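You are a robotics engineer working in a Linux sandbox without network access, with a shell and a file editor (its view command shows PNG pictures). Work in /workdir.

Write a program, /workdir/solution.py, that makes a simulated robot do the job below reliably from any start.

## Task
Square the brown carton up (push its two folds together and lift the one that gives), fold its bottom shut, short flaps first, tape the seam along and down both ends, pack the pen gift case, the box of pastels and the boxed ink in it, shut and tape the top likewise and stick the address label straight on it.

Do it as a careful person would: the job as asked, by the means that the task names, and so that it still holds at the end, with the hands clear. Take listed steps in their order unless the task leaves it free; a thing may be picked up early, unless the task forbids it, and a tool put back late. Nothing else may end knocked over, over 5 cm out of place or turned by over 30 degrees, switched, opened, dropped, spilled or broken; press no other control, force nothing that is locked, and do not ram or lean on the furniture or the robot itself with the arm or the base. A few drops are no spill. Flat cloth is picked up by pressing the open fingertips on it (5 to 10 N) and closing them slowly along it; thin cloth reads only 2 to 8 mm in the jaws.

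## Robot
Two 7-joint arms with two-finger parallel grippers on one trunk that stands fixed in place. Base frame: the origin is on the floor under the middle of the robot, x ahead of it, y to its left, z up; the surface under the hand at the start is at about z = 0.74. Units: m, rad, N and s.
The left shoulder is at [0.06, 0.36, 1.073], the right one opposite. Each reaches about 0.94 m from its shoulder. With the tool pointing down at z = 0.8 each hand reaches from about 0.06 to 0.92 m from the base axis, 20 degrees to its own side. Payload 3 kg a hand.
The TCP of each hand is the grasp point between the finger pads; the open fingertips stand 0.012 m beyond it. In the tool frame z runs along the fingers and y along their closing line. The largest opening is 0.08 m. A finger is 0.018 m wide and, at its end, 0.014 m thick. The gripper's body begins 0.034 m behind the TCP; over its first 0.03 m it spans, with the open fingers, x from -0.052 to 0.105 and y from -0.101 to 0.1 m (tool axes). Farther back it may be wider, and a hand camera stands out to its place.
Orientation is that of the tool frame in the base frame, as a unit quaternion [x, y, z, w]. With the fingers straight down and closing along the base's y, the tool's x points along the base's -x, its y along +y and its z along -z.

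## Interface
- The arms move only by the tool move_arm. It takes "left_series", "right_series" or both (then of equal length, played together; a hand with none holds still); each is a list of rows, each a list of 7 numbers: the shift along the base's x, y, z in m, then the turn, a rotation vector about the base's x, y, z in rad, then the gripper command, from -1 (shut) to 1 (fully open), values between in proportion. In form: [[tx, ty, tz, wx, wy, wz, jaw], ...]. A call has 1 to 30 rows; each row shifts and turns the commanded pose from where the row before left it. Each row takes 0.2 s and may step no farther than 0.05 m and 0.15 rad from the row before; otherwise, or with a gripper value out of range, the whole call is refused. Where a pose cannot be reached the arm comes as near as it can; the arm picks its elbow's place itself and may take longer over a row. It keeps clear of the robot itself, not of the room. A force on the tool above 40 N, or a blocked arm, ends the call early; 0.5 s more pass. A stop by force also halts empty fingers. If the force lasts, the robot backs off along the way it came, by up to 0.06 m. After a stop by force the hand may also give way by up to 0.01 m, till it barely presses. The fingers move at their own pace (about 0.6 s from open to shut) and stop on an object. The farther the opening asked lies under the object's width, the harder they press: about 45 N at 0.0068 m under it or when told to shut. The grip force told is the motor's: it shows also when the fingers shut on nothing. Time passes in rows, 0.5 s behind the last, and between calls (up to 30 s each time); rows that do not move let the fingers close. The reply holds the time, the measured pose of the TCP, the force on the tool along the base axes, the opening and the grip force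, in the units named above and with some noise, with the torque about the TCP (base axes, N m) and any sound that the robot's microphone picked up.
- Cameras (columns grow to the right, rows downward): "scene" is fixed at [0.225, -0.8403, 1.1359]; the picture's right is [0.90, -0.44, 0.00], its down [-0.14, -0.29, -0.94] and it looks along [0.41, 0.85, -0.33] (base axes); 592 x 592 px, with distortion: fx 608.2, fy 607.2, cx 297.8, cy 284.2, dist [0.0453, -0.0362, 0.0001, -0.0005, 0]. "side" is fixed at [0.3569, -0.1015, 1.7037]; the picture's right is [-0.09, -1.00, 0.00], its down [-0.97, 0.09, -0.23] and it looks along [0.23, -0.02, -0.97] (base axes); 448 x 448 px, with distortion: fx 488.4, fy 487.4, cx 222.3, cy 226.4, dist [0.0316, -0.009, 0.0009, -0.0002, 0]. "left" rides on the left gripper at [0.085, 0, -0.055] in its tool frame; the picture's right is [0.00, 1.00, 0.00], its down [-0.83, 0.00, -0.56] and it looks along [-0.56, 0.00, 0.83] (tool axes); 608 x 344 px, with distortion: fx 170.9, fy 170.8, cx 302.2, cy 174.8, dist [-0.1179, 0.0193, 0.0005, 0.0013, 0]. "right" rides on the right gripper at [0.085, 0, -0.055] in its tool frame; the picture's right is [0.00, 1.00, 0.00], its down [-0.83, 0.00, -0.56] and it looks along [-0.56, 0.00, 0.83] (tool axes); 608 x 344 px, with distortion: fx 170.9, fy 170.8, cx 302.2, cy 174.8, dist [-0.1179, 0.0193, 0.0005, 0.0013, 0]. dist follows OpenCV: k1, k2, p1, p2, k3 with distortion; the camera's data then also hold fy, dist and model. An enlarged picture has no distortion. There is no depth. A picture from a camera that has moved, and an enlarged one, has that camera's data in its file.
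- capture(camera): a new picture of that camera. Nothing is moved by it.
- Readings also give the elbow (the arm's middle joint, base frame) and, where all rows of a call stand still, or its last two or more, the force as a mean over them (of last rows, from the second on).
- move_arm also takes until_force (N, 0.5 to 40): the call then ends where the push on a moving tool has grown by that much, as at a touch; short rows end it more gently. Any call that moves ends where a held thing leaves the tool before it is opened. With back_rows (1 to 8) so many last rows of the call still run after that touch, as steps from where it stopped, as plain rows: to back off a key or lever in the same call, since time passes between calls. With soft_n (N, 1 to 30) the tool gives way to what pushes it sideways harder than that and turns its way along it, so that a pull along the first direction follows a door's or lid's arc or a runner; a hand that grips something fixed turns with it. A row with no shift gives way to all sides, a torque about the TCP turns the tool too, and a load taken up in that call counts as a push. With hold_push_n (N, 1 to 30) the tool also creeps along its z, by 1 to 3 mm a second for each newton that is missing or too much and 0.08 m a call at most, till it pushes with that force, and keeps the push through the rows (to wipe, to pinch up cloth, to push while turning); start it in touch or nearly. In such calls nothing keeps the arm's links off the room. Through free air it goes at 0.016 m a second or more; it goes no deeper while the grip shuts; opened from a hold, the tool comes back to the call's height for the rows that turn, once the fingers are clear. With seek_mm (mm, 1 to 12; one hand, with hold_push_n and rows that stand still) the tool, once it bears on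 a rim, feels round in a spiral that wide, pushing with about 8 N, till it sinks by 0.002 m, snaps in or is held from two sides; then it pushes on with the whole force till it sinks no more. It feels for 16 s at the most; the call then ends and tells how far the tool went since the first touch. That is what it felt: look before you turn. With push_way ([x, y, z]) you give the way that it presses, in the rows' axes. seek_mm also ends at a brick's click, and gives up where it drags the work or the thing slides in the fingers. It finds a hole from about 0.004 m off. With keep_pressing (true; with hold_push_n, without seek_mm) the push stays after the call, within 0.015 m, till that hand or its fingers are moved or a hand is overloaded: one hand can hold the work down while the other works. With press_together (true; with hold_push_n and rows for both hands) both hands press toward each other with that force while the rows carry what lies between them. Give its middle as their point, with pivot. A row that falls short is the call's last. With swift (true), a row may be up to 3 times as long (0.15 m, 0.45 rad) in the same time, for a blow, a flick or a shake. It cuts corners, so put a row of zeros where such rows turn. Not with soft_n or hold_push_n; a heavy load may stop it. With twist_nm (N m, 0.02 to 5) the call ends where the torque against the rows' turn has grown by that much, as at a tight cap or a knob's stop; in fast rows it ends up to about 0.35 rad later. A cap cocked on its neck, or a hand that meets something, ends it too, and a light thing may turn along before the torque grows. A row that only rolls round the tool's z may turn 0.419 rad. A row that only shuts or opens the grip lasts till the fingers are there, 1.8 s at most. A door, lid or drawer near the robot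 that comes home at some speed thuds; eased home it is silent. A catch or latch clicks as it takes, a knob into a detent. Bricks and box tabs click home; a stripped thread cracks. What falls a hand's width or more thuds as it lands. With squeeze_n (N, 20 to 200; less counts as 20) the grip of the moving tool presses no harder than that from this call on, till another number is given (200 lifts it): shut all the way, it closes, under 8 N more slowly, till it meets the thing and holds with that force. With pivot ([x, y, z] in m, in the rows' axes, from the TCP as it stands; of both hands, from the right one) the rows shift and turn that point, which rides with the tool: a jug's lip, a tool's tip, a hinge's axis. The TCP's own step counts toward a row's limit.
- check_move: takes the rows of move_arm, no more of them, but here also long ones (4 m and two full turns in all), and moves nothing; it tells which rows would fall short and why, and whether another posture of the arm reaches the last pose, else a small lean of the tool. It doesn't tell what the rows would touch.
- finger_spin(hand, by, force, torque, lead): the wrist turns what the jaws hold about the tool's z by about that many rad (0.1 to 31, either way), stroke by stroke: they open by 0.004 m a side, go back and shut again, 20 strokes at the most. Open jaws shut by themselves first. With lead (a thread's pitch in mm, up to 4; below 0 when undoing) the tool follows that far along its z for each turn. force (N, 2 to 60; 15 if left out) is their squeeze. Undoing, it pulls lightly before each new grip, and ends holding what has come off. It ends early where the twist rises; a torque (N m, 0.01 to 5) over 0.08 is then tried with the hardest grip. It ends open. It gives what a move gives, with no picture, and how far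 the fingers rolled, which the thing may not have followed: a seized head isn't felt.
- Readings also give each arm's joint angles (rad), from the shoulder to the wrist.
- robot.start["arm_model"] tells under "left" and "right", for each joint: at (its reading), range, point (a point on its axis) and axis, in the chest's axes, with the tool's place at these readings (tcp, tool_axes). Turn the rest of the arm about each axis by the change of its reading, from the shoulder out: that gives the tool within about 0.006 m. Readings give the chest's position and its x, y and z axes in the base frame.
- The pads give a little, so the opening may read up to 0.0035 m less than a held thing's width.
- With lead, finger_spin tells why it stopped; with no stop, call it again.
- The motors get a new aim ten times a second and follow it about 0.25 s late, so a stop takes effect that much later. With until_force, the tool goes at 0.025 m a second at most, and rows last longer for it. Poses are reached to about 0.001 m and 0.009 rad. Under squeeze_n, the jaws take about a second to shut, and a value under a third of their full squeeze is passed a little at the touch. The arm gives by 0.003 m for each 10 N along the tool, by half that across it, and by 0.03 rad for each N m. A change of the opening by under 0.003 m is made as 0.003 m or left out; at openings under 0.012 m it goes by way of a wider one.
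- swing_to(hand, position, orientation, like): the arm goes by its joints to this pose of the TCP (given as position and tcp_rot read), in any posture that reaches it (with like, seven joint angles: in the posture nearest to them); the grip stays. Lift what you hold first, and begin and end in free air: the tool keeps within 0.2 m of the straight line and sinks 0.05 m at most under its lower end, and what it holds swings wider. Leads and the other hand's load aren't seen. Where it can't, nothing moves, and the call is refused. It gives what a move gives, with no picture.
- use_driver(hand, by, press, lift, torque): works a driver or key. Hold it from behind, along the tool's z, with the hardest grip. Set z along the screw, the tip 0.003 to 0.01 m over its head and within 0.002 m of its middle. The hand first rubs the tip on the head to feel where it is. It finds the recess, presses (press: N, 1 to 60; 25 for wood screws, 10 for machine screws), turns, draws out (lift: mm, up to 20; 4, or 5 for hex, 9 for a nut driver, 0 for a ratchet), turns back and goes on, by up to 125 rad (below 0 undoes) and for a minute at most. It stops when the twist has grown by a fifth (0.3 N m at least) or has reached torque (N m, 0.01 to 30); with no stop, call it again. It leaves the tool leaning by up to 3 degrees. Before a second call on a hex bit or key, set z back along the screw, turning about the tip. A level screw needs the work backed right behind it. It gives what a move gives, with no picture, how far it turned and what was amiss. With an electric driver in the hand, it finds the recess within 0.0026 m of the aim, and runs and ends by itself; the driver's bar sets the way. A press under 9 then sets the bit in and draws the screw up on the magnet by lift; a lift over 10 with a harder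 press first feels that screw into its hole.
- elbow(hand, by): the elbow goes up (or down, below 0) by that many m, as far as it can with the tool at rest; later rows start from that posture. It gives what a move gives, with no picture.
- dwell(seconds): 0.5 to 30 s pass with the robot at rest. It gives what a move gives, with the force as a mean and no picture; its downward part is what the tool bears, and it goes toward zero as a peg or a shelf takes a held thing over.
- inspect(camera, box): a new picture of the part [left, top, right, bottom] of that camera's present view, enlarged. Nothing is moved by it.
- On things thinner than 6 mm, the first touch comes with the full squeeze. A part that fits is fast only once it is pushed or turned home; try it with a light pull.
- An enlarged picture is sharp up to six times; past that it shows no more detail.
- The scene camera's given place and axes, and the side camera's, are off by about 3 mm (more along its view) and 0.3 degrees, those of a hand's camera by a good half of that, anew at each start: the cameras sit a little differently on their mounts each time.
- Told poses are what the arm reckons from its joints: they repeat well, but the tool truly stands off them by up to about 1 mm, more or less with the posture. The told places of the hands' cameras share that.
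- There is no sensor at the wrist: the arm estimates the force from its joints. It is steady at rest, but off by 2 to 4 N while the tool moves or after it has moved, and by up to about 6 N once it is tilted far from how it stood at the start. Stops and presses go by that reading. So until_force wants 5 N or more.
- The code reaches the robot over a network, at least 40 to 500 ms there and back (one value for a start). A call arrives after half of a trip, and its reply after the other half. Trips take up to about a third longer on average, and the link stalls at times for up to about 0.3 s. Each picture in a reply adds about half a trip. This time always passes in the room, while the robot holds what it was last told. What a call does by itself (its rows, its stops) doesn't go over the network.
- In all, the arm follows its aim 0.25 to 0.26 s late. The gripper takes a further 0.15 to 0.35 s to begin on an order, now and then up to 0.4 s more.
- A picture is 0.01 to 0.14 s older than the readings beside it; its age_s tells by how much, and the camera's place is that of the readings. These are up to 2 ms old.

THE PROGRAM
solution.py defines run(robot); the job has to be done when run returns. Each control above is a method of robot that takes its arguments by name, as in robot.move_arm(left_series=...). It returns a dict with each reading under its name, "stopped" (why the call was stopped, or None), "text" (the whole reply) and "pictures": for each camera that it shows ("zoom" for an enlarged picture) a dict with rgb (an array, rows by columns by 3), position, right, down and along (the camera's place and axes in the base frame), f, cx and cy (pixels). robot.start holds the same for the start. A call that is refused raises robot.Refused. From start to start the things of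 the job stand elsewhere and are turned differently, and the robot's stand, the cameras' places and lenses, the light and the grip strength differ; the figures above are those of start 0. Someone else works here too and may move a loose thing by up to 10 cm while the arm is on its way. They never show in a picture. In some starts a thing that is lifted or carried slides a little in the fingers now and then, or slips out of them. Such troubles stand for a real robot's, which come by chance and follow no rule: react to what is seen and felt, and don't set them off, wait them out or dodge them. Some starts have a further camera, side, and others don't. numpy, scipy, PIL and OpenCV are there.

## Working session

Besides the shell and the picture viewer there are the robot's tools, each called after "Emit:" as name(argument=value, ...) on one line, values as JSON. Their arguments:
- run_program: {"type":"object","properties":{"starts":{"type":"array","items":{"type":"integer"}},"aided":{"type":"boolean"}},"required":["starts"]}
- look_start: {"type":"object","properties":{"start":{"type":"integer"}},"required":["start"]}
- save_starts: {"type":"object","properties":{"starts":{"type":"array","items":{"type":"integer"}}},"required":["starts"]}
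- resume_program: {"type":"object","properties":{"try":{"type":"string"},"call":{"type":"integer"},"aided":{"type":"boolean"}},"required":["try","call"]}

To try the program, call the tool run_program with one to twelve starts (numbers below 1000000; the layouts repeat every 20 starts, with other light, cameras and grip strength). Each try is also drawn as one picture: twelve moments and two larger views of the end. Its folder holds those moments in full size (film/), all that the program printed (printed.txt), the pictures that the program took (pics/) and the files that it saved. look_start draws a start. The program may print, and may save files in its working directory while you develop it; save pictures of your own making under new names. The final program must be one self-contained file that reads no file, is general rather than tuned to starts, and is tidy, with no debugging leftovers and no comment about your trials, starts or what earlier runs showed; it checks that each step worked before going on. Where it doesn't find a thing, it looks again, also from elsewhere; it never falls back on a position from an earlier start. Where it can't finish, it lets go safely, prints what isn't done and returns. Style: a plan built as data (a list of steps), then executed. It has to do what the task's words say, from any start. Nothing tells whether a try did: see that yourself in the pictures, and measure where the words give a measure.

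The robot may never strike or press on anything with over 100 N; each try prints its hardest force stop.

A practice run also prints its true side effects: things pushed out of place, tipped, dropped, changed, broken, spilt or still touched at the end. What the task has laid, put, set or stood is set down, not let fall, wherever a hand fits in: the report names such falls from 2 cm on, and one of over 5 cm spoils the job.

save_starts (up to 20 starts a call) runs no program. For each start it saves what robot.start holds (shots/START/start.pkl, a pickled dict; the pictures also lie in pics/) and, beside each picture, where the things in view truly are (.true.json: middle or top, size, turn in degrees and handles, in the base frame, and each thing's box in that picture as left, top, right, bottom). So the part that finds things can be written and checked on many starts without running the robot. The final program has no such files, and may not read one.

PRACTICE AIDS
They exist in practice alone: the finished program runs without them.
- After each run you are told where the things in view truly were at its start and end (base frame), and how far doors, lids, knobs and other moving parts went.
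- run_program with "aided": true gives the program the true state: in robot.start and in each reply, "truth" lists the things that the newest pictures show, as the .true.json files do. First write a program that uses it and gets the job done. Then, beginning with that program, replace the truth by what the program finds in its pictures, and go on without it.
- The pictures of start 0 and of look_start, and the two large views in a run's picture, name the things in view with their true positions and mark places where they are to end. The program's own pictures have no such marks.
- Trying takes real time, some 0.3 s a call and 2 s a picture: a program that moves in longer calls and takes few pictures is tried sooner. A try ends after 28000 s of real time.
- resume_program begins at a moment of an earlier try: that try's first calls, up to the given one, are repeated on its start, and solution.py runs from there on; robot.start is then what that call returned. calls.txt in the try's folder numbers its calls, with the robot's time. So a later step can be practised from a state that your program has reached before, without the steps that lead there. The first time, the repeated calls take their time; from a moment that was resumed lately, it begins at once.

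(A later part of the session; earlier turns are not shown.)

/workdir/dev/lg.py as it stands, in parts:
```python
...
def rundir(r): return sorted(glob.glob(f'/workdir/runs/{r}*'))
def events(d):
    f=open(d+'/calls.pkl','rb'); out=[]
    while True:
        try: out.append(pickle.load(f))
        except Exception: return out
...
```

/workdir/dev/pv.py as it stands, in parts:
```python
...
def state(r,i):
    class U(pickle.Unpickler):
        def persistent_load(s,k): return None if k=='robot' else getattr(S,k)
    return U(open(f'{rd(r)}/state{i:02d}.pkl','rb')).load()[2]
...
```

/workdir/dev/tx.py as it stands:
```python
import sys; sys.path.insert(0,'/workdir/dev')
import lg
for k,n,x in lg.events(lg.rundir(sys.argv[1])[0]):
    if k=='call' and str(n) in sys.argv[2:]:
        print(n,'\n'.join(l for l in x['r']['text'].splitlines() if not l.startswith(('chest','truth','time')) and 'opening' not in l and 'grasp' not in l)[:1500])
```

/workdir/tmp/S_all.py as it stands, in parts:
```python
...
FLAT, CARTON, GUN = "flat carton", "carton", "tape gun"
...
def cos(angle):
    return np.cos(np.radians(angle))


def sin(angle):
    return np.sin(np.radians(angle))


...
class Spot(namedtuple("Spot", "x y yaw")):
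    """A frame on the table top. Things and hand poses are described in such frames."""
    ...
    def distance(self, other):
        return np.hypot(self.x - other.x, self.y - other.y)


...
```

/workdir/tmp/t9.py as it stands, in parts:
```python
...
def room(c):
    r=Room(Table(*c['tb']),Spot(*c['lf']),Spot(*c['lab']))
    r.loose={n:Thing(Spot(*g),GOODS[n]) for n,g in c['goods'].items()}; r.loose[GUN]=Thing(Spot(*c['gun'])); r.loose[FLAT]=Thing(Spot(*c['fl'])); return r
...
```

Emit:
run_program(starts=[22,24,25,28,33,39])

```text
start 22: the program ran to its end; ended at 1048 s after 510 calls; force stops 1, the hardest at 54 N; side effects: parcel gun is still touched; picture: runs/114_start22/film.png
truly, at the start (base frame, m): brown carton middle [0.499, -0.164, 0.742], turned -10.0 degrees; pen gift case middle [0.446, 0.208, 0.753], turned -87.0 degrees; brown carton inside top [0.491, -0.206, 0.813], turned -10.0 degrees; box of pastels middle [0.551, 0.183, 0.752], turned -108.0 degrees; boxed ink middle [0.595, 0.032, 0.766], turned 36.0 degrees; address label middle [0.723, 0.154, 0.815], turned -76.0 degrees; label feeder middle [0.748, 0.161, 0.777], turned -76.0 degrees; brown carton left bottom flap middle [0.45, -0.237, 0.748], turned to 0.0 degrees (shut 90.0, open 0.0); brown carton front bottom flap middle [0.484, -0.247, 0.742], turned to 0.0 degrees (shut 90.0, open 0.0); brown carton left wall middle [0.464, -0.158, 0.748], turned to 2.0 degrees (shut 90.0, open 0.0); brown carton back bottom flap middle [0.621, -0.271, 0.751], turned to 0.0 degrees (shut 90.0, open 0.0); blue tape gun middle [0.59, -0.397, 0.769], turned -3.0 degrees; brown carton back wall middle [0.636, -0.189, 0.751], turned to 178.0 degrees (shut 90.0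, open 0.0); brown carton right bottom flap middle [0.657, -0.274, 0.744], turned to -0.0 degrees (shut 90.0, open 0.0); brown carton left top flap middle [0.478, -0.079, 0.748], turned to 0.0 degrees (shut 90.0, open 0.0); brown carton front top flap middle [0.513, -0.082, 0.742], turned to 0.0 degrees (shut 90.0, open 0.0)
truly, at the end (base frame, m): brown carton middle [0.478, -0.055, 0.79], turned 19.0 degrees; pen gift case middle [0.505, -0.153, 0.76], turned 30.0 degrees; brown carton inside top [0.502, -0.122, 0.748], turned 19.0 degrees; box of pastels middle [0.469, -0.112, 0.759], turned -147.0 degrees; boxed ink middle [0.503, -0.105, 0.798], turned -160.0 degrees; address label middle [0.723, 0.154, 0.815], turned -76.0 degrees; blue tape gun middle [0.587, -0.211, 1.053], turned -37.0 degrees; brown carton front top flap middle [0.485, -0.074, 0.867], turned to 35.9 degrees (shut 90.0, open 0.0); brown carton back top flap middle [0.52, -0.17, 0.867], turned to 36.3 degrees (shut 90.0, open 0.0); brown carton left top flap middle [0.435, -0.145, 0.835], turned to 89.0 degrees (shut 90.0, open 0.0); brown carton right top flap middle [0.57, -0.099, 0.835], turned to 88.0 degrees (shut 90.0, open 0.0); brown carton left wall middle [0.402, -0.157, 0.79], turned to 89.0 degrees (shut 90.0, open 0.0); brown carton back wall middle [0.527, -0.19, 0.79], turned to 91.0 degrees (shut 90.0, open 0.0); brown carton right wall middle [0.604, -0.087, 0.79], turned to 89.0 degrees (shut 90.0, open 0.0); brown carton left bottom flap middle [0.435, -0.145, 0.745], turned to 89.7 degrees (shut 90.0, open 0.0); brown carton front bottom flap middle [0.49, -0.088, 0.742], turned to 90.0 degrees (shut 90.0, open 0.0)
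truly, parts that move: brown carton left bottom flap turns from 90 (shut) to 0 (open) degrees: 0 at the start, 0 to 155.9 on the way, 89.7 at the end; brown carton front bottom flap turns from 90 (shut) to 0 (open) degrees: 0 at the start, 0 to 90.4 on the way, 90 at the end; brown carton left wall turns from 90 (shut) to 0 (open) degrees: 2 at the start, 2 to 135 on the way, 89 at the end; brown carton back bottom flap turns from 90 (shut) to 0 (open) degrees: 0 at the start, -0.1 to 90.4 on the way, 90 at the end; brown carton back wall turns from 90 (shut) to 0 (open) degrees: 178 at the start, 45 to 178 on the way, 91 at the end; brown carton right bottom flap turns from 90 (shut) to 0 (open) degrees: -0 at the start, -0.1 to 163.6 on the way, 89.8 at the end; brown carton left top flap turns from 90 (shut) to 0 (open) degrees: 0 at the start, -1.9 to 147.2 on the way, 89 at the end; brown carton front top flap turns from 90 (shut) to 0 (open) degrees: 0 at the start, -136.5 to 90.3 on the way, 35.9 at the end
square the carton up: stopped in row 10 (left hand): the arm was blocked (hand on something outside); the comman
tape the bottom: the gun's roller meets nothing
tape the top: the gun's roller meets nothing
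tape the top: the gun's roller meets nothing
tape the top: the gun's roller meets nothing
tape the top: the gun's roller meets nothing
let go: stopped in row 14 (right hand): the force on the tool passed its limit at 54 N (the readin
Not done: tape the top

start 24: the program ran to its end; ended at 454 s after 247 calls; force stops 0; side effects: none; picture: runs/114_start24/film.png
truly, at the start (base frame, m): brown carton middle [0.422, -0.187, 0.742], turned -80.0 degrees; pen gift case middle [0.399, 0.021, 0.753], turned -98.0 degrees; brown carton inside top [0.38, -0.194, 0.813], turned -80.0 degrees; box of pastels middle [0.507, 0.076, 0.752], turned -27.0 degrees; boxed ink middle [0.508, -0.017, 0.766], turned -173.0 degrees; address label middle [0.667, 0.051, 0.815], turned -112.0 degrees; brown carton back top flap middle [0.528, -0.31, 0.751], turned to 0.0 degrees (shut 90.0, open 0.0); brown carton right top flap middle [0.53, -0.345, 0.744], turned to -0.0 degrees (shut 90.0, open 0.0); brown carton back wall middle [0.446, -0.324, 0.751], turned to 178.0 degrees (shut 90.0, open 0.0); brown carton right wall middle [0.452, -0.359, 0.744], turned to 2.0 degrees (shut 90.0, open 0.0); carton leaflet middle [0.739, -0.288, 0.873], turned -88.0 degrees; brown carton front top flap middle [0.504, -0.172, 0.742], turned to 0.0 degrees (shut 90.0, open 0.0); brown carton back bottom flap middle [0.363, -0.339, 0.751], turned to 0.0 degrees (shut 90.0, open 0.0); label feeder middle [0.691, 0.041, 0.777], turned -112.0 degrees; brown carton right bottom flap middle [0.373, -0.373, 0.744], turned to -0.0 degrees (shut 90.0, open 0.0); brown carton left top flap middle [0.494, -0.138, 0.748], turned to 0.0 degrees (shut 90.0, open 0.0)
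truly, at the end (base frame, m): brown carton middle [0.395, -0.261, 0.859], turned -158.0 degrees; pen gift case middle [0.399, 0.021, 0.753], turned -98.0 degrees; brown carton inside top [0.422, -0.327, 0.901], turned -158.0 degrees; box of pastels middle [0.507, 0.076, 0.752], turned -27.0 degrees; boxed ink middle [0.568, -0.003, 0.766], turned 178.0 degrees; address label middle [0.667, 0.051, 0.815], turned -112.0 degrees; brown carton back bottom flap middle [0.433, -0.37, 0.929], turned to 53.2 degrees (shut 90.0, open 0.0); brown carton back wall middle [0.444, -0.396, 0.859], turned to 92.4 degrees (shut 90.0, open 0.0); brown carton right bottom flap middle [0.354, -0.356, 0.904], turned to 88.6 degrees (shut 90.0, open 0.0); brown carton right wall middle [0.32, -0.368, 0.859], turned to 87.6 degrees (shut 90.0, open 0.0); brown carton front bottom flap middle [0.406, -0.287, 0.929], turned to 53.2 degrees (shut 90.0, open 0.0); brown carton left bottom flap middle [0.485, -0.301, 0.904], turned to 88.6 degrees (shut 90.0, open 0.0); brown carton back top flap middle [0.443, -0.396, 0.775], turned to 0.6 degrees (shut 90.0, open 0.0); brown carton left wall middle [0.519, -0.289, 0.859], turned to 87.6 degrees (shut 90.0, open 0.0); brown carton right top flap middle [0.32, -0.368, 0.779], turned to -0.0 degrees (shut 90.0, open 0.0); blue tape gun middle [0.599, -0.584, 0.769], turned -4.0 degrees
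truly, parts that move: brown carton back top flap turns from 90 (shut) to 0 (open) degrees: 0 at the start, 0 to 1.6 on the way, 0.6 at the end; brown carton right top flap turns from 90 (shut) to 0 (open) degrees: -0 at the start, -0 to -0 on the way, -0 at the end; brown carton back wall turns from 90 (shut) to 0 (open) degrees: 178 at the start, 45 to 178 on the way, 92.4 at the end; brown carton right wall turns from 90 (shut) to 0 (open) degrees: 2 at the start, 2 to 135 on the way, 87.6 at the end; brown carton front top flap turns from 90 (shut) to 0 (open) degrees: 0 at the start, -0.1 to 1.5 on the way, 1.4 at the end; brown carton back bottom flap turns from 90 (shut) to 0 (open) degrees: 0 at the start, 0 to 90.3 on the way, 53.2 at the end; brown carton right bottom flap turns from 90 (shut) to 0 (open) degrees: -0 at the start, -0 to 160.9 on the way, 88.6 at the end; brown carton left top flap turns from 90 (shut) to 0 (open) degrees: 0 at the start, 0 to 0 on the way, 0 at the end
tape the bottom: the gun's roller meets nothing
tape the bottom: the gun's roller meets nothing
tape the bottom: the gun's roller meets nothing
tape the bottom: the gun's roller meets nothing
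Not done: tape the bottom

start 25: the program ran to its end; ended at 464 s after 248 calls; force stops 1, the hardest at 50 N; side effects: parcel gun is still touched; picture: runs/114_start25/film.png
truly, at the start (base frame, m): brown carton middle [0.465, -0.071, 0.742], turned -88.0 degrees; pen gift case middle [0.317, 0.183, 0.753], turned -91.0 degrees; brown carton inside top [0.423, -0.073, 0.813], turned -88.0 degrees; box of pastels middle [0.425, 0.191, 0.752], turned 80.0 degrees; boxed ink middle [0.478, 0.093, 0.766], turned -159.0 degrees; address label middle [0.592, 0.166, 0.815], turned -56.0 degrees; brown carton back wall middle [0.469, -0.211, 0.751], turned to 178.0 degrees (shut 90.0, open 0.0); brown carton back top flap middle [0.553, -0.209, 0.751], turned to 0.0 degrees (shut 90.0, open 0.0); brown carton right wall middle [0.47, -0.247, 0.744], turned to 2.0 degrees (shut 90.0, open 0.0); brown carton back bottom flap middle [0.385, -0.214, 0.751], turned to 0.0 degrees (shut 90.0, open 0.0); brown carton front top flap middle [0.549, -0.069, 0.742], turned to 0.0 degrees (shut 90.0, open 0.0); brown carton right bottom flap middle [0.39, -0.249, 0.744], turned to -0.0 degrees (shut 90.0, open 0.0); brown carton left wall middle [0.464, -0.036, 0.748], turned to 2.0 degrees (shut 90.0, open 0.0); brown carton left top flap middle [0.544, -0.034, 0.748], turned to 0.0 degrees (shut 90.0, open 0.0); brown carton front bottom flap middle [0.381, -0.074, 0.742], turned to 0.0 degrees (shut 90.0, open 0.0); brown carton left bottom flap middle [0.384, -0.039, 0.748], turned to 0.0 degrees (shut 90.0, open 0.0)
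truly, at the end (base frame, m): brown carton middle [0.399, -0.226, 0.859], turned -149.0 degrees; pen gift case middle [0.317, 0.183, 0.753], turned -91.0 degrees; brown carton inside top [0.435, -0.287, 0.901], turned -149.0 degrees; box of pastels middle [0.406, 0.205, 0.752], turned 84.0 degrees; boxed ink middle [0.478, 0.093, 0.766], turned -159.0 degrees; address label middle [0.592, 0.166, 0.815], turned -56.0 degrees; blue tape gun middle [0.527, -0.307, 1.048], turned -31.0 degrees; brown carton front bottom flap middle [0.413, -0.25, 0.929], turned to 53.2 degrees (shut 90.0, open 0.0); brown carton back bottom flap middle [0.453, -0.327, 0.929], turned to 53.2 degrees (shut 90.0, open 0.0); brown carton right bottom flap middle [0.373, -0.326, 0.903], turned to 90.6 degrees (shut 90.0, open 0.0); brown carton left bottom flap middle [0.494, -0.251, 0.904], turned to 88.6 degrees (shut 90.0, open 0.0); brown carton back wall middle [0.468, -0.352, 0.859], turned to 92.2 degrees (shut 90.0, open 0.0); brown carton right wall middle [0.341, -0.344, 0.859], turned to 87.8 degrees (shut 90.0, open 0.0); brown carton left wall middle [0.525, -0.234, 0.859], turned to 87.8 degrees (shut 90.0, open 0.0); brown carton front top flap middle [0.399, -0.227, 0.775], turned to 1.3 degrees (shut 90.0, open 0.0); brown carton back top flap middle [0.468, -0.351, 0.775], turned to 0.8 degrees (shut 90.0, open 0.0)
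truly, parts that move: brown carton back wall turns from 90 (shut) to 0 (open) degrees: 178 at the start, 45 to 178 on the way, 92.2 at the end; brown carton back top flap turns from 90 (shut) to 0 (open) degrees: 0 at the start, 0 to 2.2 on the way, 0.8 at the end; brown carton right wall turns from 90 (shut) to 0 (open) degrees: 2 at the start, 2 to 135 on the way, 87.8 at the end; brown carton back bottom flap turns from 90 (shut) to 0 (open) degrees: 0 at the start, -0.1 to 90.4 on the way, 53.2 at the end; brown carton front top flap turns from 90 (shut) to 0 (open) degrees: 0 at the start, -0.5 to 1.6 on the way, 1.3 at the end; brown carton right bottom flap turns from 90 (shut) to 0 (open) degrees: -0 at the start, -0 to 163.2 on the way, 90.6 at the end; brown carton left wall turns from 90 (shut) to 0 (open) degrees: 2 at the start, 2 to 135 on the way, 87.8 at the end; brown carton left top flap turns from 90 (shut) to 0 (open) degrees: 0 at the start, 0 to 0 on the way, 0 at the end
tape the bottom: the gun's roller meets nothing
tape the bottom: the gun's roller meets nothing
tape the bottom: the gun's roller meets nothing
tape the bottom: the gun's roller meets nothing
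let go: stopped in row 16 (right hand): the force on the tool passed its limit at 50 N (the readin
Not done: tape the bottom

start 28: the program ran to its end; ended at 510 s after 284 calls; force stops 1, the hardest at 40 N; side effects: parcel gun is still touched; picture: runs/114_start28/film.png
truly, at the start (base frame, m): pen gift case middle [0.364, -0.022, 0.753], turned -94.0 degrees; brown carton inside top [0.428, -0.268, 0.813], turned -46.0 degrees; box of pastels middle [0.491, 0.041, 0.752], turned 95.0 degrees; boxed ink middle [0.459, -0.058, 0.766], turned 24.0 degrees; address label middle [0.612, 0.059, 0.815], turned -87.0 degrees; label feeder middle [0.638, 0.061, 0.777], turned -87.0 degrees; brown carton back bottom flap middle [0.496, -0.397, 0.751], turned to 0.0 degrees (shut 90.0, open 0.0); brown carton right bottom flap middle [0.523, -0.42, 0.744], turned to -0.0 degrees (shut 90.0, open 0.0); brown carton front bottom flap middle [0.398, -0.297, 0.742], turned to 0.0 degrees (shut 90.0, open 0.0); brown carton left bottom flap middle [0.376, -0.269, 0.748], turned to 0.0 degrees (shut 90.0, open 0.0); brown carton back wall middle [0.556, -0.339, 0.751], turned to 178.0 degrees (shut 90.0, open 0.0); blue tape gun middle [0.539, -0.566, 0.769], turned 12.0 degrees; brown carton left wall middle [0.434, -0.213, 0.748], turned to 2.0 degrees (shut 90.0, open 0.0); brown carton left top flap middle [0.491, -0.158, 0.748], turned to 0.0 degrees (shut 90.0, open 0.0); brown carton back top flap middle [0.616, -0.28, 0.751], turned to 0.0 degrees (shut 90.0, open 0.0); brown carton front top flap middle [0.518, -0.18, 0.742], turned to 0.0 degrees (shut 90.0, open 0.0)
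truly, at the end (base frame, m): brown carton middle [0.404, -0.245, 0.859], turned -154.0 degrees; pen gift case middle [0.366, -0.008, 0.753], turned -114.0 degrees; box of pastels middle [0.492, 0.038, 0.752], turned 69.0 degrees; boxed ink middle [0.601, -0.058, 0.766], turned 25.0 degrees; address label middle [0.612, 0.059, 0.815], turned -87.0 degrees; blue tape gun middle [0.532, -0.575, 0.828], turned -1.0 degrees; brown carton front bottom flap middle [0.416, -0.271, 0.929], turned to 53.2 degrees (shut 90.0, open 0.0); brown carton back bottom flap middle [0.449, -0.351, 0.929], turned to 53.2 degrees (shut 90.0, open 0.0); brown carton left bottom flap middle [0.496, -0.278, 0.904], turned to 88.6 degrees (shut 90.0, open 0.0); brown carton right bottom flap middle [0.37, -0.343, 0.904], turned to 88.8 degrees (shut 90.0, open 0.0); brown carton back wall middle [0.462, -0.377, 0.859], turned to 92.4 degrees (shut 90.0, open 0.0); brown carton back top flap middle [0.462, -0.376, 0.775], turned to 0.9 degrees (shut 90.0, open 0.0); brown carton left wall middle [0.529, -0.264, 0.859], turned to 87.6 degrees (shut 90.0, open 0.0); brown carton right wall middle [0.337, -0.358, 0.859], turned to 87.6 degrees (shut 90.0, open 0.0); brown carton right top flap middle [0.337, -0.358, 0.779], turned to -0.0 degrees (shut 90.0, open 0.0); brown carton front top flap middle [0.404, -0.246, 0.775], turned to 1.1 degrees (shut 90.0, open 0.0)
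truly, parts that move: brown carton back bottom flap turns from 90 (shut) to 0 (open) degrees: 0 at the start, -0.4 to 90.3 on the way, 53.2 at the end; brown carton right bottom flap turns from 90 (shut) to 0 (open) degrees: -0 at the start, -0.1 to 161.6 on the way, 88.8 at the end; brown carton front bottom flap turns from 90 (shut) to 0 (open) degrees: 0 at the start, 0 to 90.3 on the way, 53.2 at the end; brown carton left bottom flap turns from 90 (shut) to 0 (open) degrees: 0 at the start, 0 to 154.5 on the way, 88.6 at the end; brown carton back wall turns from 90 (shut) to 0 (open) degrees: 178 at the start, 45 to 178 on the way, 92.4 at the end; brown carton left wall turns from 90 (shut) to 0 (open) degrees: 2 at the start, 2 to 135 on the way, 87.6 at the end; brown carton left top flap turns from 90 (shut) to 0 (open) degrees: 0 at the start, 0 to 0.1 on the way, 0.1 at the end; brown carton back top flap turns from 90 (shut) to 0 (open) degrees: 0 at the start, 0 to 1.7 on the way, 0.9 at the end
square the carton up: left hand out of reach, approached as far as the arm can: row 6 (row 6: the arm would meet
square the carton up: left hand out of reach, approached as far as the arm can: row 7 (row 7: the arm would meet
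tape the bottom: the gun's roller meets nothing
tape the bottom: the gun's roller meets nothing
tape the bottom: the gun's roller meets nothing
tape the bottom: the gun's roller meets nothing
let go: stopped in row 14 (right hand): the force on the tool passed its limit at 40 N (the readin
Not done: tape the bottom

start 33: the program ran to its end; ended at 1086 s after 501 calls; force stops 0; side effects: none; picture: runs/114_start33/film.png
truly, at the start (base frame, m): brown carton middle [0.525, -0.314, 0.742], turned -65.0 degrees; pen gift case middle [0.425, -0.044, 0.753], turned -80.0 degrees; brown carton inside top [0.487, -0.331, 0.813], turned -65.0 degrees; box of pastels middle [0.574, -0.042, 0.752], turned 88.0 degrees; boxed ink middle [0.659, -0.128, 0.766], turned -26.0 degrees; address label middle [0.673, 0.021, 0.815], turned -101.0 degrees; brown carton back bottom flap middle [0.507, -0.476, 0.751], turned to 0.0 degrees (shut 90.0, open 0.0); brown carton right bottom flap middle [0.525, -0.506, 0.744], turned to -0.0 degrees (shut 90.0, open 0.0); label feeder middle [0.698, 0.016, 0.777], turned -101.0 degrees; brown carton back wall middle [0.583, -0.441, 0.751], turned to 178.0 degrees (shut 90.0, open 0.0); brown carton right wall middle [0.598, -0.473, 0.744], turned to 2.0 degrees (shut 90.0, open 0.0); brown carton front bottom flap middle [0.449, -0.349, 0.742], turned to 0.0 degrees (shut 90.0, open 0.0); blue tape gun middle [0.554, -0.657, 0.769], turned 7.0 degrees; brown carton left bottom flap middle [0.438, -0.315, 0.748], turned to 0.0 degrees (shut 90.0, open 0.0); brown carton left wall middle [0.511, -0.282, 0.748], turned to 2.0 degrees (shut 90.0, open 0.0); brown carton back top flap middle [0.66, -0.406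, 0.751], turned to 0.0 degrees (shut 90.0, open 0.0)
truly, at the end (base frame, m): brown carton middle [0.435, -0.211, 0.79], turned 34.0 degrees; pen gift case middle [0.484, -0.303, 0.76], turned 44.0 degrees; brown carton inside top [0.475, -0.271, 0.748], turned 34.0 degrees; box of pastels middle [0.444, -0.269, 0.758], turned -132.0 degrees; boxed ink middle [0.465, -0.253, 0.798], turned 124.0 degrees; address label middle [0.477, -0.243, 0.84], turned -56.0 degrees; brown carton left top flap middle [0.416, -0.31, 0.834], turned to 90.0 degrees (shut 90.0, open 0.0); blue tape gun middle [0.553, -0.654, 0.769], turned 6.0 degrees; brown carton back top flap middle [0.496, -0.3, 0.838], turned to 90.3 degrees (shut 90.0, open 0.0); brown carton left wall middle [0.387, -0.33, 0.79], turned to 89.4 degrees (shut 90.0, open 0.0); brown carton back wall middle [0.516, -0.33, 0.79], turned to 90.6 degrees (shut 90.0, open 0.0); brown carton front top flap middle [0.455, -0.241, 0.838], turned to 90.3 degrees (shut 90.0, open 0.0); brown carton left bottom flap middle [0.416, -0.31, 0.745], turned to 89.7 degrees (shut 90.0, open 0.0); brown carton right top flap middle [0.535, -0.231, 0.834], turned to 90.0 degrees (shut 90.0, open 0.0); brown carton back bottom flap middle [0.496, -0.3, 0.742], turned to 90.0 degrees (shut 90.0, open 0.0)
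truly, parts that move: brown carton back bottom flap turns from 90 (shut) to 0 (open) degrees: 0 at the start, 0 to 90.4 on the way, 90 at the end; brown carton right bottom flap turns from 90 (shut) to 0 (open) degrees: -0 at the start, -0 to 158 on the way, 89.8 at the end; brown carton back wall turns from 90 (shut) to 0 (open) degrees: 178 at the start, 45 to 178 on the way, 90.6 at the end; brown carton right wall turns from 90 (shut) to 0 (open) degrees: 2 at the start, 2 to 135 on the way, 89.4 at the end; brown carton front bottom flap turns from 90 (shut) to 0 (open) degrees: 0 at the start, 0 to 90.4 on the way, 90 at the end; brown carton left bottom flap turns from 90 (shut) to 0 (open) degrees: 0 at the start, 0 to 156.8 on the way, 89.7 at the end; brown carton left wall turns from 90 (shut) to 0 (open) degrees: 2 at the start, 2 to 135 on the way, 89.4 at the end; brown carton back top flap turns from 90 (shut) to 0 (open) degrees: 0 at the start, -134.3 to 90.4 on the way, 90.3 at the end
square the carton up: left hand out of reach, approached as far as the arm can: row 6 (row 6: the arm would meet
tape the top: stopped in row 4 (right hand): the held thing left the tool; the commanded pose is now the
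Done.

start 39: the program ran to its end; ended at 453 s after 259 calls; force stops 0; side effects: none; picture: runs/114_start39/film.png
truly, at the start (base frame, m): brown carton middle [0.582, -0.252, 0.742], turned -124.0 degrees; pen gift case middle [0.419, 0.047, 0.753], turned 96.0 degrees; brown carton inside top [0.547, -0.228, 0.813], turned -124.0 degrees; box of pastels middle [0.516, 0.018, 0.752], turned 66.0 degrees; boxed ink middle [0.653, -0.064, 0.766], turned 116.0 degrees; address label middle [0.658, 0.081, 0.815], turned -89.0 degrees; label feeder middle [0.684, 0.081, 0.777], turned -89.0 degrees; brown carton back wall middle [0.504, -0.368, 0.751], turned to 178.0 degrees (shut 90.0, open 0.0); brown carton back bottom flap middle [0.435, -0.321, 0.751], turned to 0.0 degrees (shut 90.0, open 0.0); brown carton right bottom flap middle [0.418, -0.352, 0.744], turned to -0.0 degrees (shut 90.0, open 0.0); brown carton back top flap middle [0.574, -0.415, 0.751], turned to 0.0 degrees (shut 90.0, open 0.0); brown carton left bottom flap middle [0.536, -0.178, 0.748], turned to 0.0 degrees (shut 90.0, open 0.0); brown carton front bottom flap middle [0.513, -0.205, 0.742], turned to 0.0 degrees (shut 90.0, open 0.0); brown carton left wall middle [0.602, -0.223, 0.748], turned to 2.0 degrees (shut 90.0, open 0.0); brown carton front top flap middle [0.652, -0.299, 0.742], turned to 0.0 degrees (shut 90.0, open 0.0); blue tape gun middle [0.565, -0.566, 0.769], turned 23.0 degrees
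truly, at the end (base frame, m): brown carton middle [0.403, -0.245, 0.859], turned -158.0 degrees; pen gift case middle [0.417, 0.048, 0.753], turned 98.0 degrees; brown carton inside top [0.43, -0.311, 0.901], turned -158.0 degrees; box of pastels middle [0.516, 0.037, 0.752], turned 66.0 degrees; boxed ink middle [0.653, -0.064, 0.766], turned 116.0 degrees; address label middle [0.658, 0.081, 0.815], turned -89.0 degrees; brown carton back bottom flap middle [0.441, -0.354, 0.929], turned to 53.2 degrees (shut 90.0, open 0.0); brown carton back wall middle [0.451, -0.38, 0.859], turned to 92.8 degrees (shut 90.0, open 0.0); brown carton right bottom flap middle [0.362, -0.341, 0.904], turned to 88.9 degrees (shut 90.0, open 0.0); brown carton right wall middle [0.328, -0.353, 0.859], turned to 87.2 degrees (shut 90.0, open 0.0); brown carton front bottom flap middle [0.414, -0.271, 0.929], turned to 53.2 degrees (shut 90.0, open 0.0); brown carton left bottom flap middle [0.492, -0.284, 0.904], turned to 88.9 degrees (shut 90.0, open 0.0); blue tape gun middle [0.562, -0.562, 0.769], turned 24.0 degrees; brown carton back top flap middle [0.451, -0.38, 0.775], turned to 0.9 degrees (shut 90.0, open 0.0); brown carton right top flap middle [0.328, -0.353, 0.779], turned to -0.0 degrees (shut 90.0, open 0.0); brown carton left wall middle [0.526, -0.272, 0.859], turned to 87.2 degrees (shut 90.0, open 0.0)
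truly, parts that move: brown carton back wall turns from 90 (shut) to 0 (open) degrees: 178 at the start, 45 to 178 on the way, 92.8 at the end; brown carton back bottom flap turns from 90 (shut) to 0 (open) degrees: 0 at the start, -0.1 to 90.3 on the way, 53.2 at the end; brown carton right bottom flap turns from 90 (shut) to 0 (open) degrees: -0 at the start, -0 to 160.7 on the way, 88.9 at the end; brown carton back top flap turns from 90 (shut) to 0 (open) degrees: 0 at the start, 0 to 2 on the way, 0.9 at the end; brown carton left bottom flap turns from 90 (shut) to 0 (open) degrees: 0 at the start, 0 to 158.5 on the way, 88.9 at the end; brown carton front bottom flap turns from 90 (shut) to 0 (open) degrees: 0 at the start, 0 to 90.3 on the way, 53.2 at the end; brown carton left wall turns from 90 (shut) to 0 (open) degrees: 2 at the start, 2 to 135 on the way, 87.2 at the end; brown carton front top flap turns from 90 (shut) to 0 (open) degrees: 0 at the start, -0.4 to 1.1 on the way, 0.7 at the end
tape the bottom: the gun's roller meets nothing
tape the bottom: the gun's roller meets nothing
tape the bottom: the gun's roller meets nothing
tape the bottom: the gun's roller meets nothing
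Not done: tape the bottom
```

```bash
cd /workdir; cat > dev/fl.py <<'EOF'
import sys; sys.path.insert(0,'/workdir/dev')
import lg,numpy as np
I=lg.I
for d in sum((lg.rundir(r) for r in sys.argv[1:]),[]):
    print(d.split('/')[-1]); cur=[];yaw=0;shown=0
    for k,n,x in lg.events(d):
        if k=='observe': yaw=np.radians(x['carton'][0][2]); R=np.array([[np.cos(yaw),-np.sin(yaw),0],[np.sin(yaw),np.cos(yaw),0],[0,0,1]])
        if k=='call' and any(c[0]=='feel' for c in x['chain']): cur.append((n,np.array(x['r']['right_contact_force'])@R,np.array(x['r']['left_contact_force'])@R))
        elif cur:
            if shown<3 : 
                a=np.argmax(np.ptp([c[1] for c in cur],axis=0))
                print(' ',cur[0][0],'xyz'[a],' '.join(f'{c[1][a]:.1f}' for c in cur),'| L',I(cur[0][2]),'->',I(cur[-1][2]),k,x['result'] if k=='feel' else '')
            shown+=1+3*(k!='feel'); cur=[]
EOF
python dev/fl.py 113 114
```

```text
113_start0
  221 x 1.3 0.7 1.3 1.8 1.5 -0.3 -2.4 -3.4 -5.0 | L -1,-2,18 -> 0,-2,18 feel -108.0
  231 z -5.9 -5.1 -4.4 -4.9 -0.5 | L 0,-1,18 -> 0,0,18 feel 12
  243 x 2.0 8.3 10.6 | L 2,0,22 -> -1,-1,23 feel 118
113_start1
  210 x 1.0 1.5 1.0 0.2 0.7 1.4 -1.4 -3.7 -5.2 | L 2,0,14 -> 2,0,14 feel -108.0
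  220 z -4.9 -4.5 -3.9 -4.1 -3.9 -4.1 2.3 | L 2,-1,16 -> 2,-1,16 feel 8
  234 x 0.6 1.7 4.7 7.2 10.0 | L 2,-2,16 -> -1,-2,16 feel 114
113_start2
113_start9
  138 x -2.4 -3.8 -3.8 -2.6 -2.7 -5.7 -6.9 -7.0 -6.3 -7.9 | L -2,1,18 -> -2,1,18 feel -105.5
  149 z -4.6 -5.4 -6.2 -5.8 -5.8 -1.1 4.3 | L -2,0,17 -> -2,1,17 feel 8
  163 x -2.1 -1.4 3.0 3.4 5.2 | L 0,1,17 -> -2,1,17 feel 114
114_start22
  177 x -2.5 -3.2 -2.9 -2.4 -2.6 -3.2 -3.9 -5.7 -8.0 | L -3,-2,23 -> -3,-3,23 feel -108.0
  187 z -2.0 -1.9 1.3 7.2 | L -3,-2,23 -> -4,-1,22 feel 14
  198 x 0.6 4.8 4.3 5.0 4.9 4.0 5.0 5.6 4.5 | L 0,-2,22 -> -4,-1,23 trouble 
114_start24
  152 x -1.5 -1.4 -1.8 -1.0 -1.2 -1.0 -1.8 -4.5 -5.2 -4.8 -5.0 -5.7 -5.0 -6.2 | L -1,-1,17 -> -1,0,17 trouble 
114_start25
  161 x -2.5 -1.5 -1.1 -0.5 -0.3 -0.7 -2.9 -5.0 -5.4 -5.8 -6.6 -6.2 -5.9 -5.6 | L 2,-1,19 -> 2,-1,19 trouble 
114_start28
  196 x -3.2 -3.4 -3.1 -3.2 -2.8 -2.5 -4.7 -6.0 -6.9 -7.1 -7.8 -7.4 -6.7 -6.4 | L 0,-1,18 -> 0,0,17 trouble 
114_start33
  173 x 2.1 1.7 1.3 0.9 1.5 -0.2 -2.4 -3.7 | L 0,1,20 -> 1,1,20 feel -110.5
  182 z -3.3 -3.4 -3.2 -3.1 -3.1 -0.2 5.7 | L 0,1,19 -> 0,2,19 feel 8
  196 x 1.1 2.0 2.8 6.5 9.1 | L -1,0,21 -> -2,1,20 feel 114
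114_start39
  164 x 1.3 1.5 1.5 1.3 1.3 1.0 -1.0 -1.9 -3.5 -2.7 -2.7 -2.4 -3.1 -2.4 | L -2,-2,20 -> -2,-1,20 trouble 
```

```bash
cd /workdir && sed -i "s/np.array(x\['r'\]\['left_contact_force'\])@R))/np.array(x['r']['right_torque'])@R,x['r']['right_grasp_force']))/; s/'| L',I(cur\[0\]\[2\]),'->',I(cur\[-1\]\[2\])/'| T',' '.join(f'{100*(c[2][1]-cur[0][2][1]):.0f}' for c in cur),'g',cur[0][3]/" dev/fl.py; python dev/fl.py 113_start0 113_start9 114 | sed 's/[-0-9. ]*| T/ T/'; python dev/lg.py 114_start24 165 172 | cut -c1-150;  python dev/lg.py 114_start33 -e | grep -A1 trouble | cut -c1-140
```

```text
113_start0
  221 x T 0 0 1 2 1 35 79 108 122 g 44.6 feel -108.0
  231 z T 0 3 -3 0 -19 g 44.7 feel 12
  243 x T 0 -46 -68 g 45.1 feel 118
113_start9
  138 x T 0 -4 -4 -1 -0 23 57 76 80 81 g 24.6 feel -105.5
  149 z T 0 -1 0 -0 -4 -11 -31 g 25.0 feel 8
  163 x T 0 -4 -36 -48 -53 g 25.1 feel 114
114_start22
  177 x T 0 0 8 7 -9 -2 2 23 66 g 30.2 feel -108.0
  187 z T 0 -1 -7 -26 g 30.2 feel 14
  198 x T 0 -16 -19 -29 -31 -46 -50 -48 -37 g 29.8 trouble 
114_start24
  152 x T 0 -5 -0 0 5 3 21 58 64 71 71 67 70 74 g 20.9 trouble 
114_start25
  161 x T 0 -3 4 -2 -8 11 37 50 87 84 69 88 80 78 g 24.7 trouble 
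114_start28
  196 x T 0 3 2 1 1 2 19 53 67 75 77 74 83 91 g 21.8 trouble 
114_start33
  173 x T 0 4 -6 -1 1 13 49 76 g 34.7 feel -110.5
  182 z T 0 11 11 2 -4 -18 -31 g 33.9 feel 8
  196 x T 0 1 -5 -52 -58 g 33.4 feel 114
114_start39
  164 x T 0 -8 -3 -8 -13 20 45 61 52 60 63 55 66 70 g 20.0 trouble 
== /workdir/runs/114_start24
165 [330] feel:1457<tape |L 438,-320,922 F1,1,17 |R 606,-211,1025 F4,6,-4 o23.5/22
## 165 [330] trouble ('tape the bottom', "the gun's roller meets nothing")
167 [332] back_off:1612 |L 432,-323,951 F-2,0,0
168 [334] rise:540<back_off |L 421,-301,1080 F-2,0,-1 |R 606,-211,1080 F-2,2,-4 o22.1/21
169 [336] travel:558<tape |L 364,-128,1080 F0,0,-1
170 [343] tape:1477 |R 640,-189,1057 F-1,2,-4 o22.1/21
171 [344] tape:1477 |R 639,-190,1024 F-2,4,-2 o22.1/21
172 [346] reach_under:528<tape |L 438,-320,976 F-1,1,1
## 56 [96] trouble ('square the carton up', 'left hand out of reach, approached as far as the arm can: row 6 (row 6: the arm would meet the 
   63 find flat carton ((.554,-.377,294.0),None)
--
## 386 [846] trouble ('tape the top', 'stopped in row 4 (right hand): the held thing left the tool; the commanded pose is now the measured o
   394 observe True (.477,-.269,214.4) (90.2,(36.1,39.5))
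```

```bash
cd /workdir && cat > dev/tq.py <<'EOF'
import sys; sys.path.insert(0,'/workdir/dev')
import lg,numpy as np
I=lg.I
for d in sum((lg.rundir(r) for r in sys.argv[1:]),[]):
    print('\n'+d.split('/')[-1],end=''); on=False; pf=None
    for k,n,x in lg.events(d):
        if k=='step': on=False
        if k=='observe': yaw=np.radians(x['carton'][0][2]); R=np.array([[np.cos(yaw),-np.sin(yaw),0],[np.sin(yaw),np.cos(yaw),0],[0,0,1]])
        if k=='feel':
            if not on: print('\n ',n,end='')
            on=True; print(f" [{x['result']}]",end='')
        if k=='call' and on and x['kw'].get('right_series') and any(c[0]=='roll' for c in x['chain']):
            r=x['r']; F=np.array(r['right_contact_force'])@R; T=np.array(r['right_torque'])@R
            print(f" F{I(F[[0,2]])} T{100*T[1]:.0f} o{r['right_opening']*1000:.1f}{' '+str(r['heard'])[:12] if r.get('heard') else ''};",end='')
EOF
python dev/tq.py 113_start0 113_start9 114_start33 114_start22; echo; python dev/lg.py 114_start33 383 390 | cut -c1-170; python dev/lg.py 114_start33 53 57 | cut -c1-190;  python dev/lg.py 114_start25 244 248 -q | cut -c1-220; python dev/lg.py 114_start28 280 284 -q | cut -c1-220
```

```text
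113_start0
  229 [-108.0] F4,-6 T6 o21.8 rip, rip; [12] F1,-1 T-25 o21.8 rip; F1,-2 T12 o21.8 rip, rip, ri; F2,0 T60 o21.8 rip, rip; F2,-6 T-22 o21.8; [118] F9,-4 T-87 o21.8 rip, rip; F3,-6 T5 o22.2; F3,-6 T-6 o22.2; F4,-5 T-30 o22.2 snap; F2,-5 T-23 o22.2; F3,-4 T-4 o21.8;
  441 [-110.5] F1,-5 T4 o21.8 snap, rip, r; [10] F0,3 T-21 o21.8; F1,2 T-2 o21.8 rip, rip, ri; F0,1 T48 o21.8 rip, rip; F1,-4 T-12 o21.8; [118] F8,-3 T-85 o21.8 rip; F4,-5 T-22 o21.8 rip; F3,-4 T-25 o21.8 snap; F3,-5 T-8 o21.8; F5,-5 T0 o21.8;
113_start9
  147 [-105.5] F-3,-4 T10 o22.0 rip, rip; [8] F-4,2 T-21 o22.0 rip; F-4,7 T41 o22.0 rip, rip, ri; F-2,-1 T53 o22.3 rip, rip; F-3,-6 T-16 o22.0; [114] F5,-5 T-64 o22.3 rip, rip; F-2,-6 T-3 o22.7; F-3,-6 T-0 o22.7; F-2,-6 T-1 o22.7; F-2,-6 T-9 o22.7 snap; F-2,-7 T3 o22.3; F-1,-5 T-4 o22.0;
  380 [-103.0] F-3,-5 T-16 o22.0 snap, rip, r; [8] F-3,2 T-16 o22.0; F-3,2 T22 o22.0 rip, rip, ri; F-1,-2 T48 o22.3 rip; F-3,-6 T-7 o22.0; [118] F2,-5 T-53 o22.3 rip; F-2,-5 T-1 o22.3 rip; F-1,-5 T-3 o22.3; F-1,-6 T-9 o22.3; F1,-6 T-33 o22.3 snap; F-2,-7 T-2 o22.3; F-2,-6 T-7 o22.0;
114_start33
  180 [-110.5] F1,-4 T0 o22.1 rip, rip; [8] F0,8 T-17 o22.1 rip; F0,7 T36 o22.1 rip, rip, ri; F3,3 T31 o22.4 rip, rip; F1,-2 T-26 o22.1; [114] F10,-1 T-78 o22.1 rip; F1,-2 T-23 o22.1 rip; F1,-2 T-17 o22.1; F2,-3 T-38 o22.1 snap; F1,-3 T-23 o22.1; F2,-4 T3 o22.1;
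  422 [-108.0] F2,-2 T3 o22.1 snap, rip, r; [8] F1,4 T-25 o22.1; F0,4 T14 o22.1 rip, rip, ri; F1,-1 T17 o22.1 rip, rip; F0,-3 T-32 o22.1; [116] F9,-2 T-79 o22.1 rip; F1,-3 T-18 o22.1 rip; F2,-2 T-21 o22.1; F4,-4 T-39 o22.1 snap; F1,-3 T-22 o22.1; F1,-4 T-6 o22.1;
114_start22
  185 [-108.0] F-3,-2 T-51 o22.1 rip, rip; [14] F-4,7 T-54 o22.1; F-3,7 T-23 o22.1 rip, rip, ri; F-2,3 T-11 o22.1 rip; F-4,-3 T-83 o22.1 rip, rip; F-3,-1 T-50 o22.1; F-2,-2 T-51 o22.1; [-120.5] F-1,-2 T-54 o22.1 rip, rip, ri; [12] F-3,6 T-80 o22.1; F-4,6 T-16 o22.1 rip, rip, ri; F-3,3 T-20 o22.1 rip; F-3,-3 T-59 o22.1; [108] F4,-1 T-127 o22.2 rip, rip; F-3,-2 T-67 o22.2; F-2,-3 T-46 o22.1; F-1,-1 T-74 o22.1; F-1,-1 T-104 o22.1 snap; F-3,-2 T-57 o22.1; F-3,-3 T-58 o22.1;
== /workdir/runs/114_start33
383 [840] take_gun:1433<tape |R 622,-693,769 F0,0,0
384 [843] take_gun:1434<tape |R 622,-693,769 F0,0,0 o22.1/34
385 [844] take_gun:1435<tape |R 622,-693,788 F2,-1,-5 o22.1/34
386 [846] take_gun:1436<tape |R 622,-693,837 F2,-1,-1 o0.0/26 STOP row 4 (right hand): the held thing left the 
## 386 [846] trouble ('tape the top', 'stopped in row 4 (right hand): the held thing left the tool; the commanded pose is now the measured one')
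388 [848] back_off:1610 |R 622,-693,837 F2,0,-2
389 [850] back_off:1612 |L 420,250,1120 F0,-1,-1 |R 613,-694,877 F2,0,-1
390 [851] rise:540<back_off |R 613,-694,1079 F1,0,-1
== /workdir/runs/114_start33
   54 find flat carton ((.553,-.377,293.9),None)
55 [94] travel:558<place_flat |L 509,-248,1078 F0,-1,1 |R 574,-476,1082 F1,0,0
56 [96] slide:1251<place_flat |L 528,-274,859 F1,1,1 |R 574,-476,845 F1,0,0 SHORT l row 6 (row 6: the arm would meet the other arm; short by 0.016 m and 0
## 56 [96] trouble ('square the carton up', 'left hand out of reach, approached as far as the arm can: row 6 (row 6: the arm would meet the other arm; short by 0.016 m and 0.0 rad)')
== /workdir/runs/114_start25
245 [457] back_off:1612 |L 440,-282,950 F-1,-1,-1 E319,-463,1243 q-0.6,0.9,0.9,1.6,0.5,1.7,1.2
246 [459] rise:540<back_off |L 440,-282,1080 F-1,-1,-1 |R 593,-146,1080 F2,0,-1 o21.8/25 E306,-462,1262 q-0.7,0.8,1.0,1.6,0.5,1.7,1.2
247 [464] lay_gun_down:1442<let_go |R 518,-317,1082 F3,2,-4 o26.3/25 STOP row 16 (right hand): F passed its limit at 5 E208,-614,1215 q-1.3,1.2,1.8,1.9,-0.6,1.8,1.0
## 247 [464] trouble ('let go', 'stopped in row 16 (right hand): the force on the tool passed its limit at 50 N (the readings are from after the stop) (hand on the other arm); the commanded pose is now the measured one')
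== /workdir/runs/114_start28
280 [498] back_off:1612 |L 445,-304,950 F0,1,2 E312,-480,1243 q-0.7,0.9,0.9,1.6,0.5,1.7,1.2
281 [500] rise:540<back_off |L 438,-290,1079 F0,0,2 |R 611,-181,1080 F3,1,-7 o21.9/22 E299,-478,1261 q-0.7,0.8,1.0,1.6,0.5,1.7,1.2
282 [506] lay_gun_down:1442<let_go |R 449,-604,1080 F1,3,-3 o24.9/22 E-76,-599,1249 q-2.4,1.1,2.0,2.4,-0.9,1.2,-0.1
283 [509] lay_gun_down:1443<let_go |R 512,-588,859 F3,3,3 o26.4/22 STOP row 14 (right hand): F passed its limit at 4 E17,-653,1210 q-2.0,1.1,1.3,2.4,-1.6,0.6,0.2
## 283 [509] trouble ('let go', 'stopped in row 14 (right hand): the force on the tool passed its limit at 40 N (the readings are from after the stop); the commanded pose is now the measured one')
```

```bash
cd /workdir && python dev/lg.py 114_start22 -e | grep trouble | head -1 | cut -c1-40; python dev/lg.py 114_start22 57 62 | cut -c1-170; cat > dev/mv.py <<'EOF'
"""things that moved without the robot"""
import sys; sys.path.insert(0,'/workdir/dev')
from pv import *
for d in sum((lg.rundir(r) for r in sys.argv[1:]),[]):
    r=d.split('/')[-1]
    try: last={n:t.spot for n,t in state(r,1).room.loose.items()}
    except Exception: continue
    touched=set()
    for k,n,x in lg.events(d):
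        if k=='call':
            ch=[c[0] for c in x['chain']]
            if {'slide','lift_fold','lay_gun_down','turn_between_hands'}&set(ch) or ('grip' in ch): touched.add(cur)
        if k in('find','hover','observe'):
            cur=x['args'][0] if k!='observe' else CARTON; sp=Spot(*(x['carton'][0] if k=='observe' else x['result'][0] if k=='find' else x['result']))
            if cur in last and cur not in touched and sp.distance(last[cur])>0.015: print(r,n,k,cur,np.round(last[cur],3),np.round(sp,3))
            last[cur]=sp; touched.discard(cur)
EOF
python dev/mv.py 113 114
```

```text
## 73 [137] trouble ('square the carton 
== /workdir/runs/114_start22
57 [102] slide:1251<place_flat |L 506,-97,805 F0,2,1 |R 633,-250,805 F-1,-1,-1
58 [104] slide:1252<place_flat |L 506,-97,768 F5,1,2 |R 633,-250,768 F-1,-2,-1
59 [105] slide:1257<place_flat |L 506,-97,763 F3,1,2 STOP row 3 (left hand): F changed by as much as w
60 [107] slide:1257<place_flat |R 634,-250,764 F0,-2,0 STOP row 5 (right hand): F changed by as much as 
61 [114] slide:1259<place_flat |L 543,-40,763 F4,0,4 |R 447,-214,764 F2,-2,6
62 [115] slide:1259<place_flat |L 547,-43,763 F2,1,4 |R 421,-198,764 F3,-2,7
114_start22 260 observe carton [ 5.30000e-01 -8.50000e-02  2.09723e+02] [ 5.44000e-01 -7.60000e-02  2.09976e+02]
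```

```bash
cd /workdir && python dev/lg.py 114_start22 66 73 | cut -c1-170; python dev/tx.py 114_start22 73 | tail -1;  for r in 24 25 28 33 39; do python dev/lg.py 114_start$r -e | grep "find flat" | cut -c22-45 | tr '\n' ' '; python dev/lg.py 114_start$r | grep lift_fold | sed -n '4,5p' | cut -d'|' -f2- | cut -c1-70 | tr '\n' ' '; echo; done
```

```text
== /workdir/runs/114_start22
   67 find flat carton ((.486,-.127,277.3),None)
68 [124] travel:558<place_flat |L 479,-27,1080 F1,2,2 |R 492,-226,1080 F0,-1,0
69 [128] slide:1251<place_flat |L 480,-27,806 F2,1,0 |R 492,-227,806 F0,-1,-2
70 [131] slide:1252<place_flat |L 479,-27,770 F2,0,2 |R 492,-226,768 F0,-1,-1
71 [133] slide:1257<place_flat |L 480,-27,763 F5,1,3 STOP row 5 (left hand): F changed by as much as w
72 [134] slide:1257<place_flat |R 492,-226,764 F0,-1,0 STOP row 4 (right hand): F changed by as much as 
73 [137] slide:1259<place_flat |L 488,-22,763 F2,2,2 |R 480,-221,765 F0,0,0 STOP row 10 (left hand): the arm was blocked (han
## 73 [137] trouble ('square the carton up', 'stopped in row 10 (left hand): the arm was blocked (hand on something outside); the commanded pose is now the measured one')
stopped in row 10 (left hand): the arm was blocked (hand on something outside); the commanded pose is now the measured one
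n ((.434,-.255,280.0),No n ((.481,-.269,270.7),No L 479,-77,754 F-1,1,-1 STOP row 5 (left hand): F changed by as much as L 481,-83,754 F-1,22,4 |R 483,-451,755 F0,-21,0 
n ((.466,-.142,271.6),No n ((.401,-.183,269.9),No L 403,10,754 F-1,0,2 STOP row 5 (left hand): F changed by as much as w L 404,3,754 F-1,20,5 |R 400,-365,755 F-1,-22,0 
n ((.516,-.298,306.0),No n ((.516,-.298,305.9),No n ((.516,-.299,305.9),No n ((.443,-.317,272.3),No L 436,-124,753 F0,-1,1 STOP row 5 (left hand): F changed by as much as L 437,-131,753 F-2,20,7 |R 449,-499,756 F2,-21,1 
n ((.553,-.377,293.9),No n ((.554,-.377,294.0),No n ((.491,-.355,273.6),No L 478,-162,754 F0,0,2 STOP row 4 (left hand): F changed by as much as  L 481,-170,754 F-1,18,8 |R 501,-537,756 F2,-17,0 
n ((.543,-.310,237.1),No n ((.485,-.270,267.8),No L 493,-76,754 F0,-1,2 STOP row 5 (left hand): F changed by as much as  L 495,-84,754 F1,17,5 |R 478,-452,755 F-2,-19,1 
```

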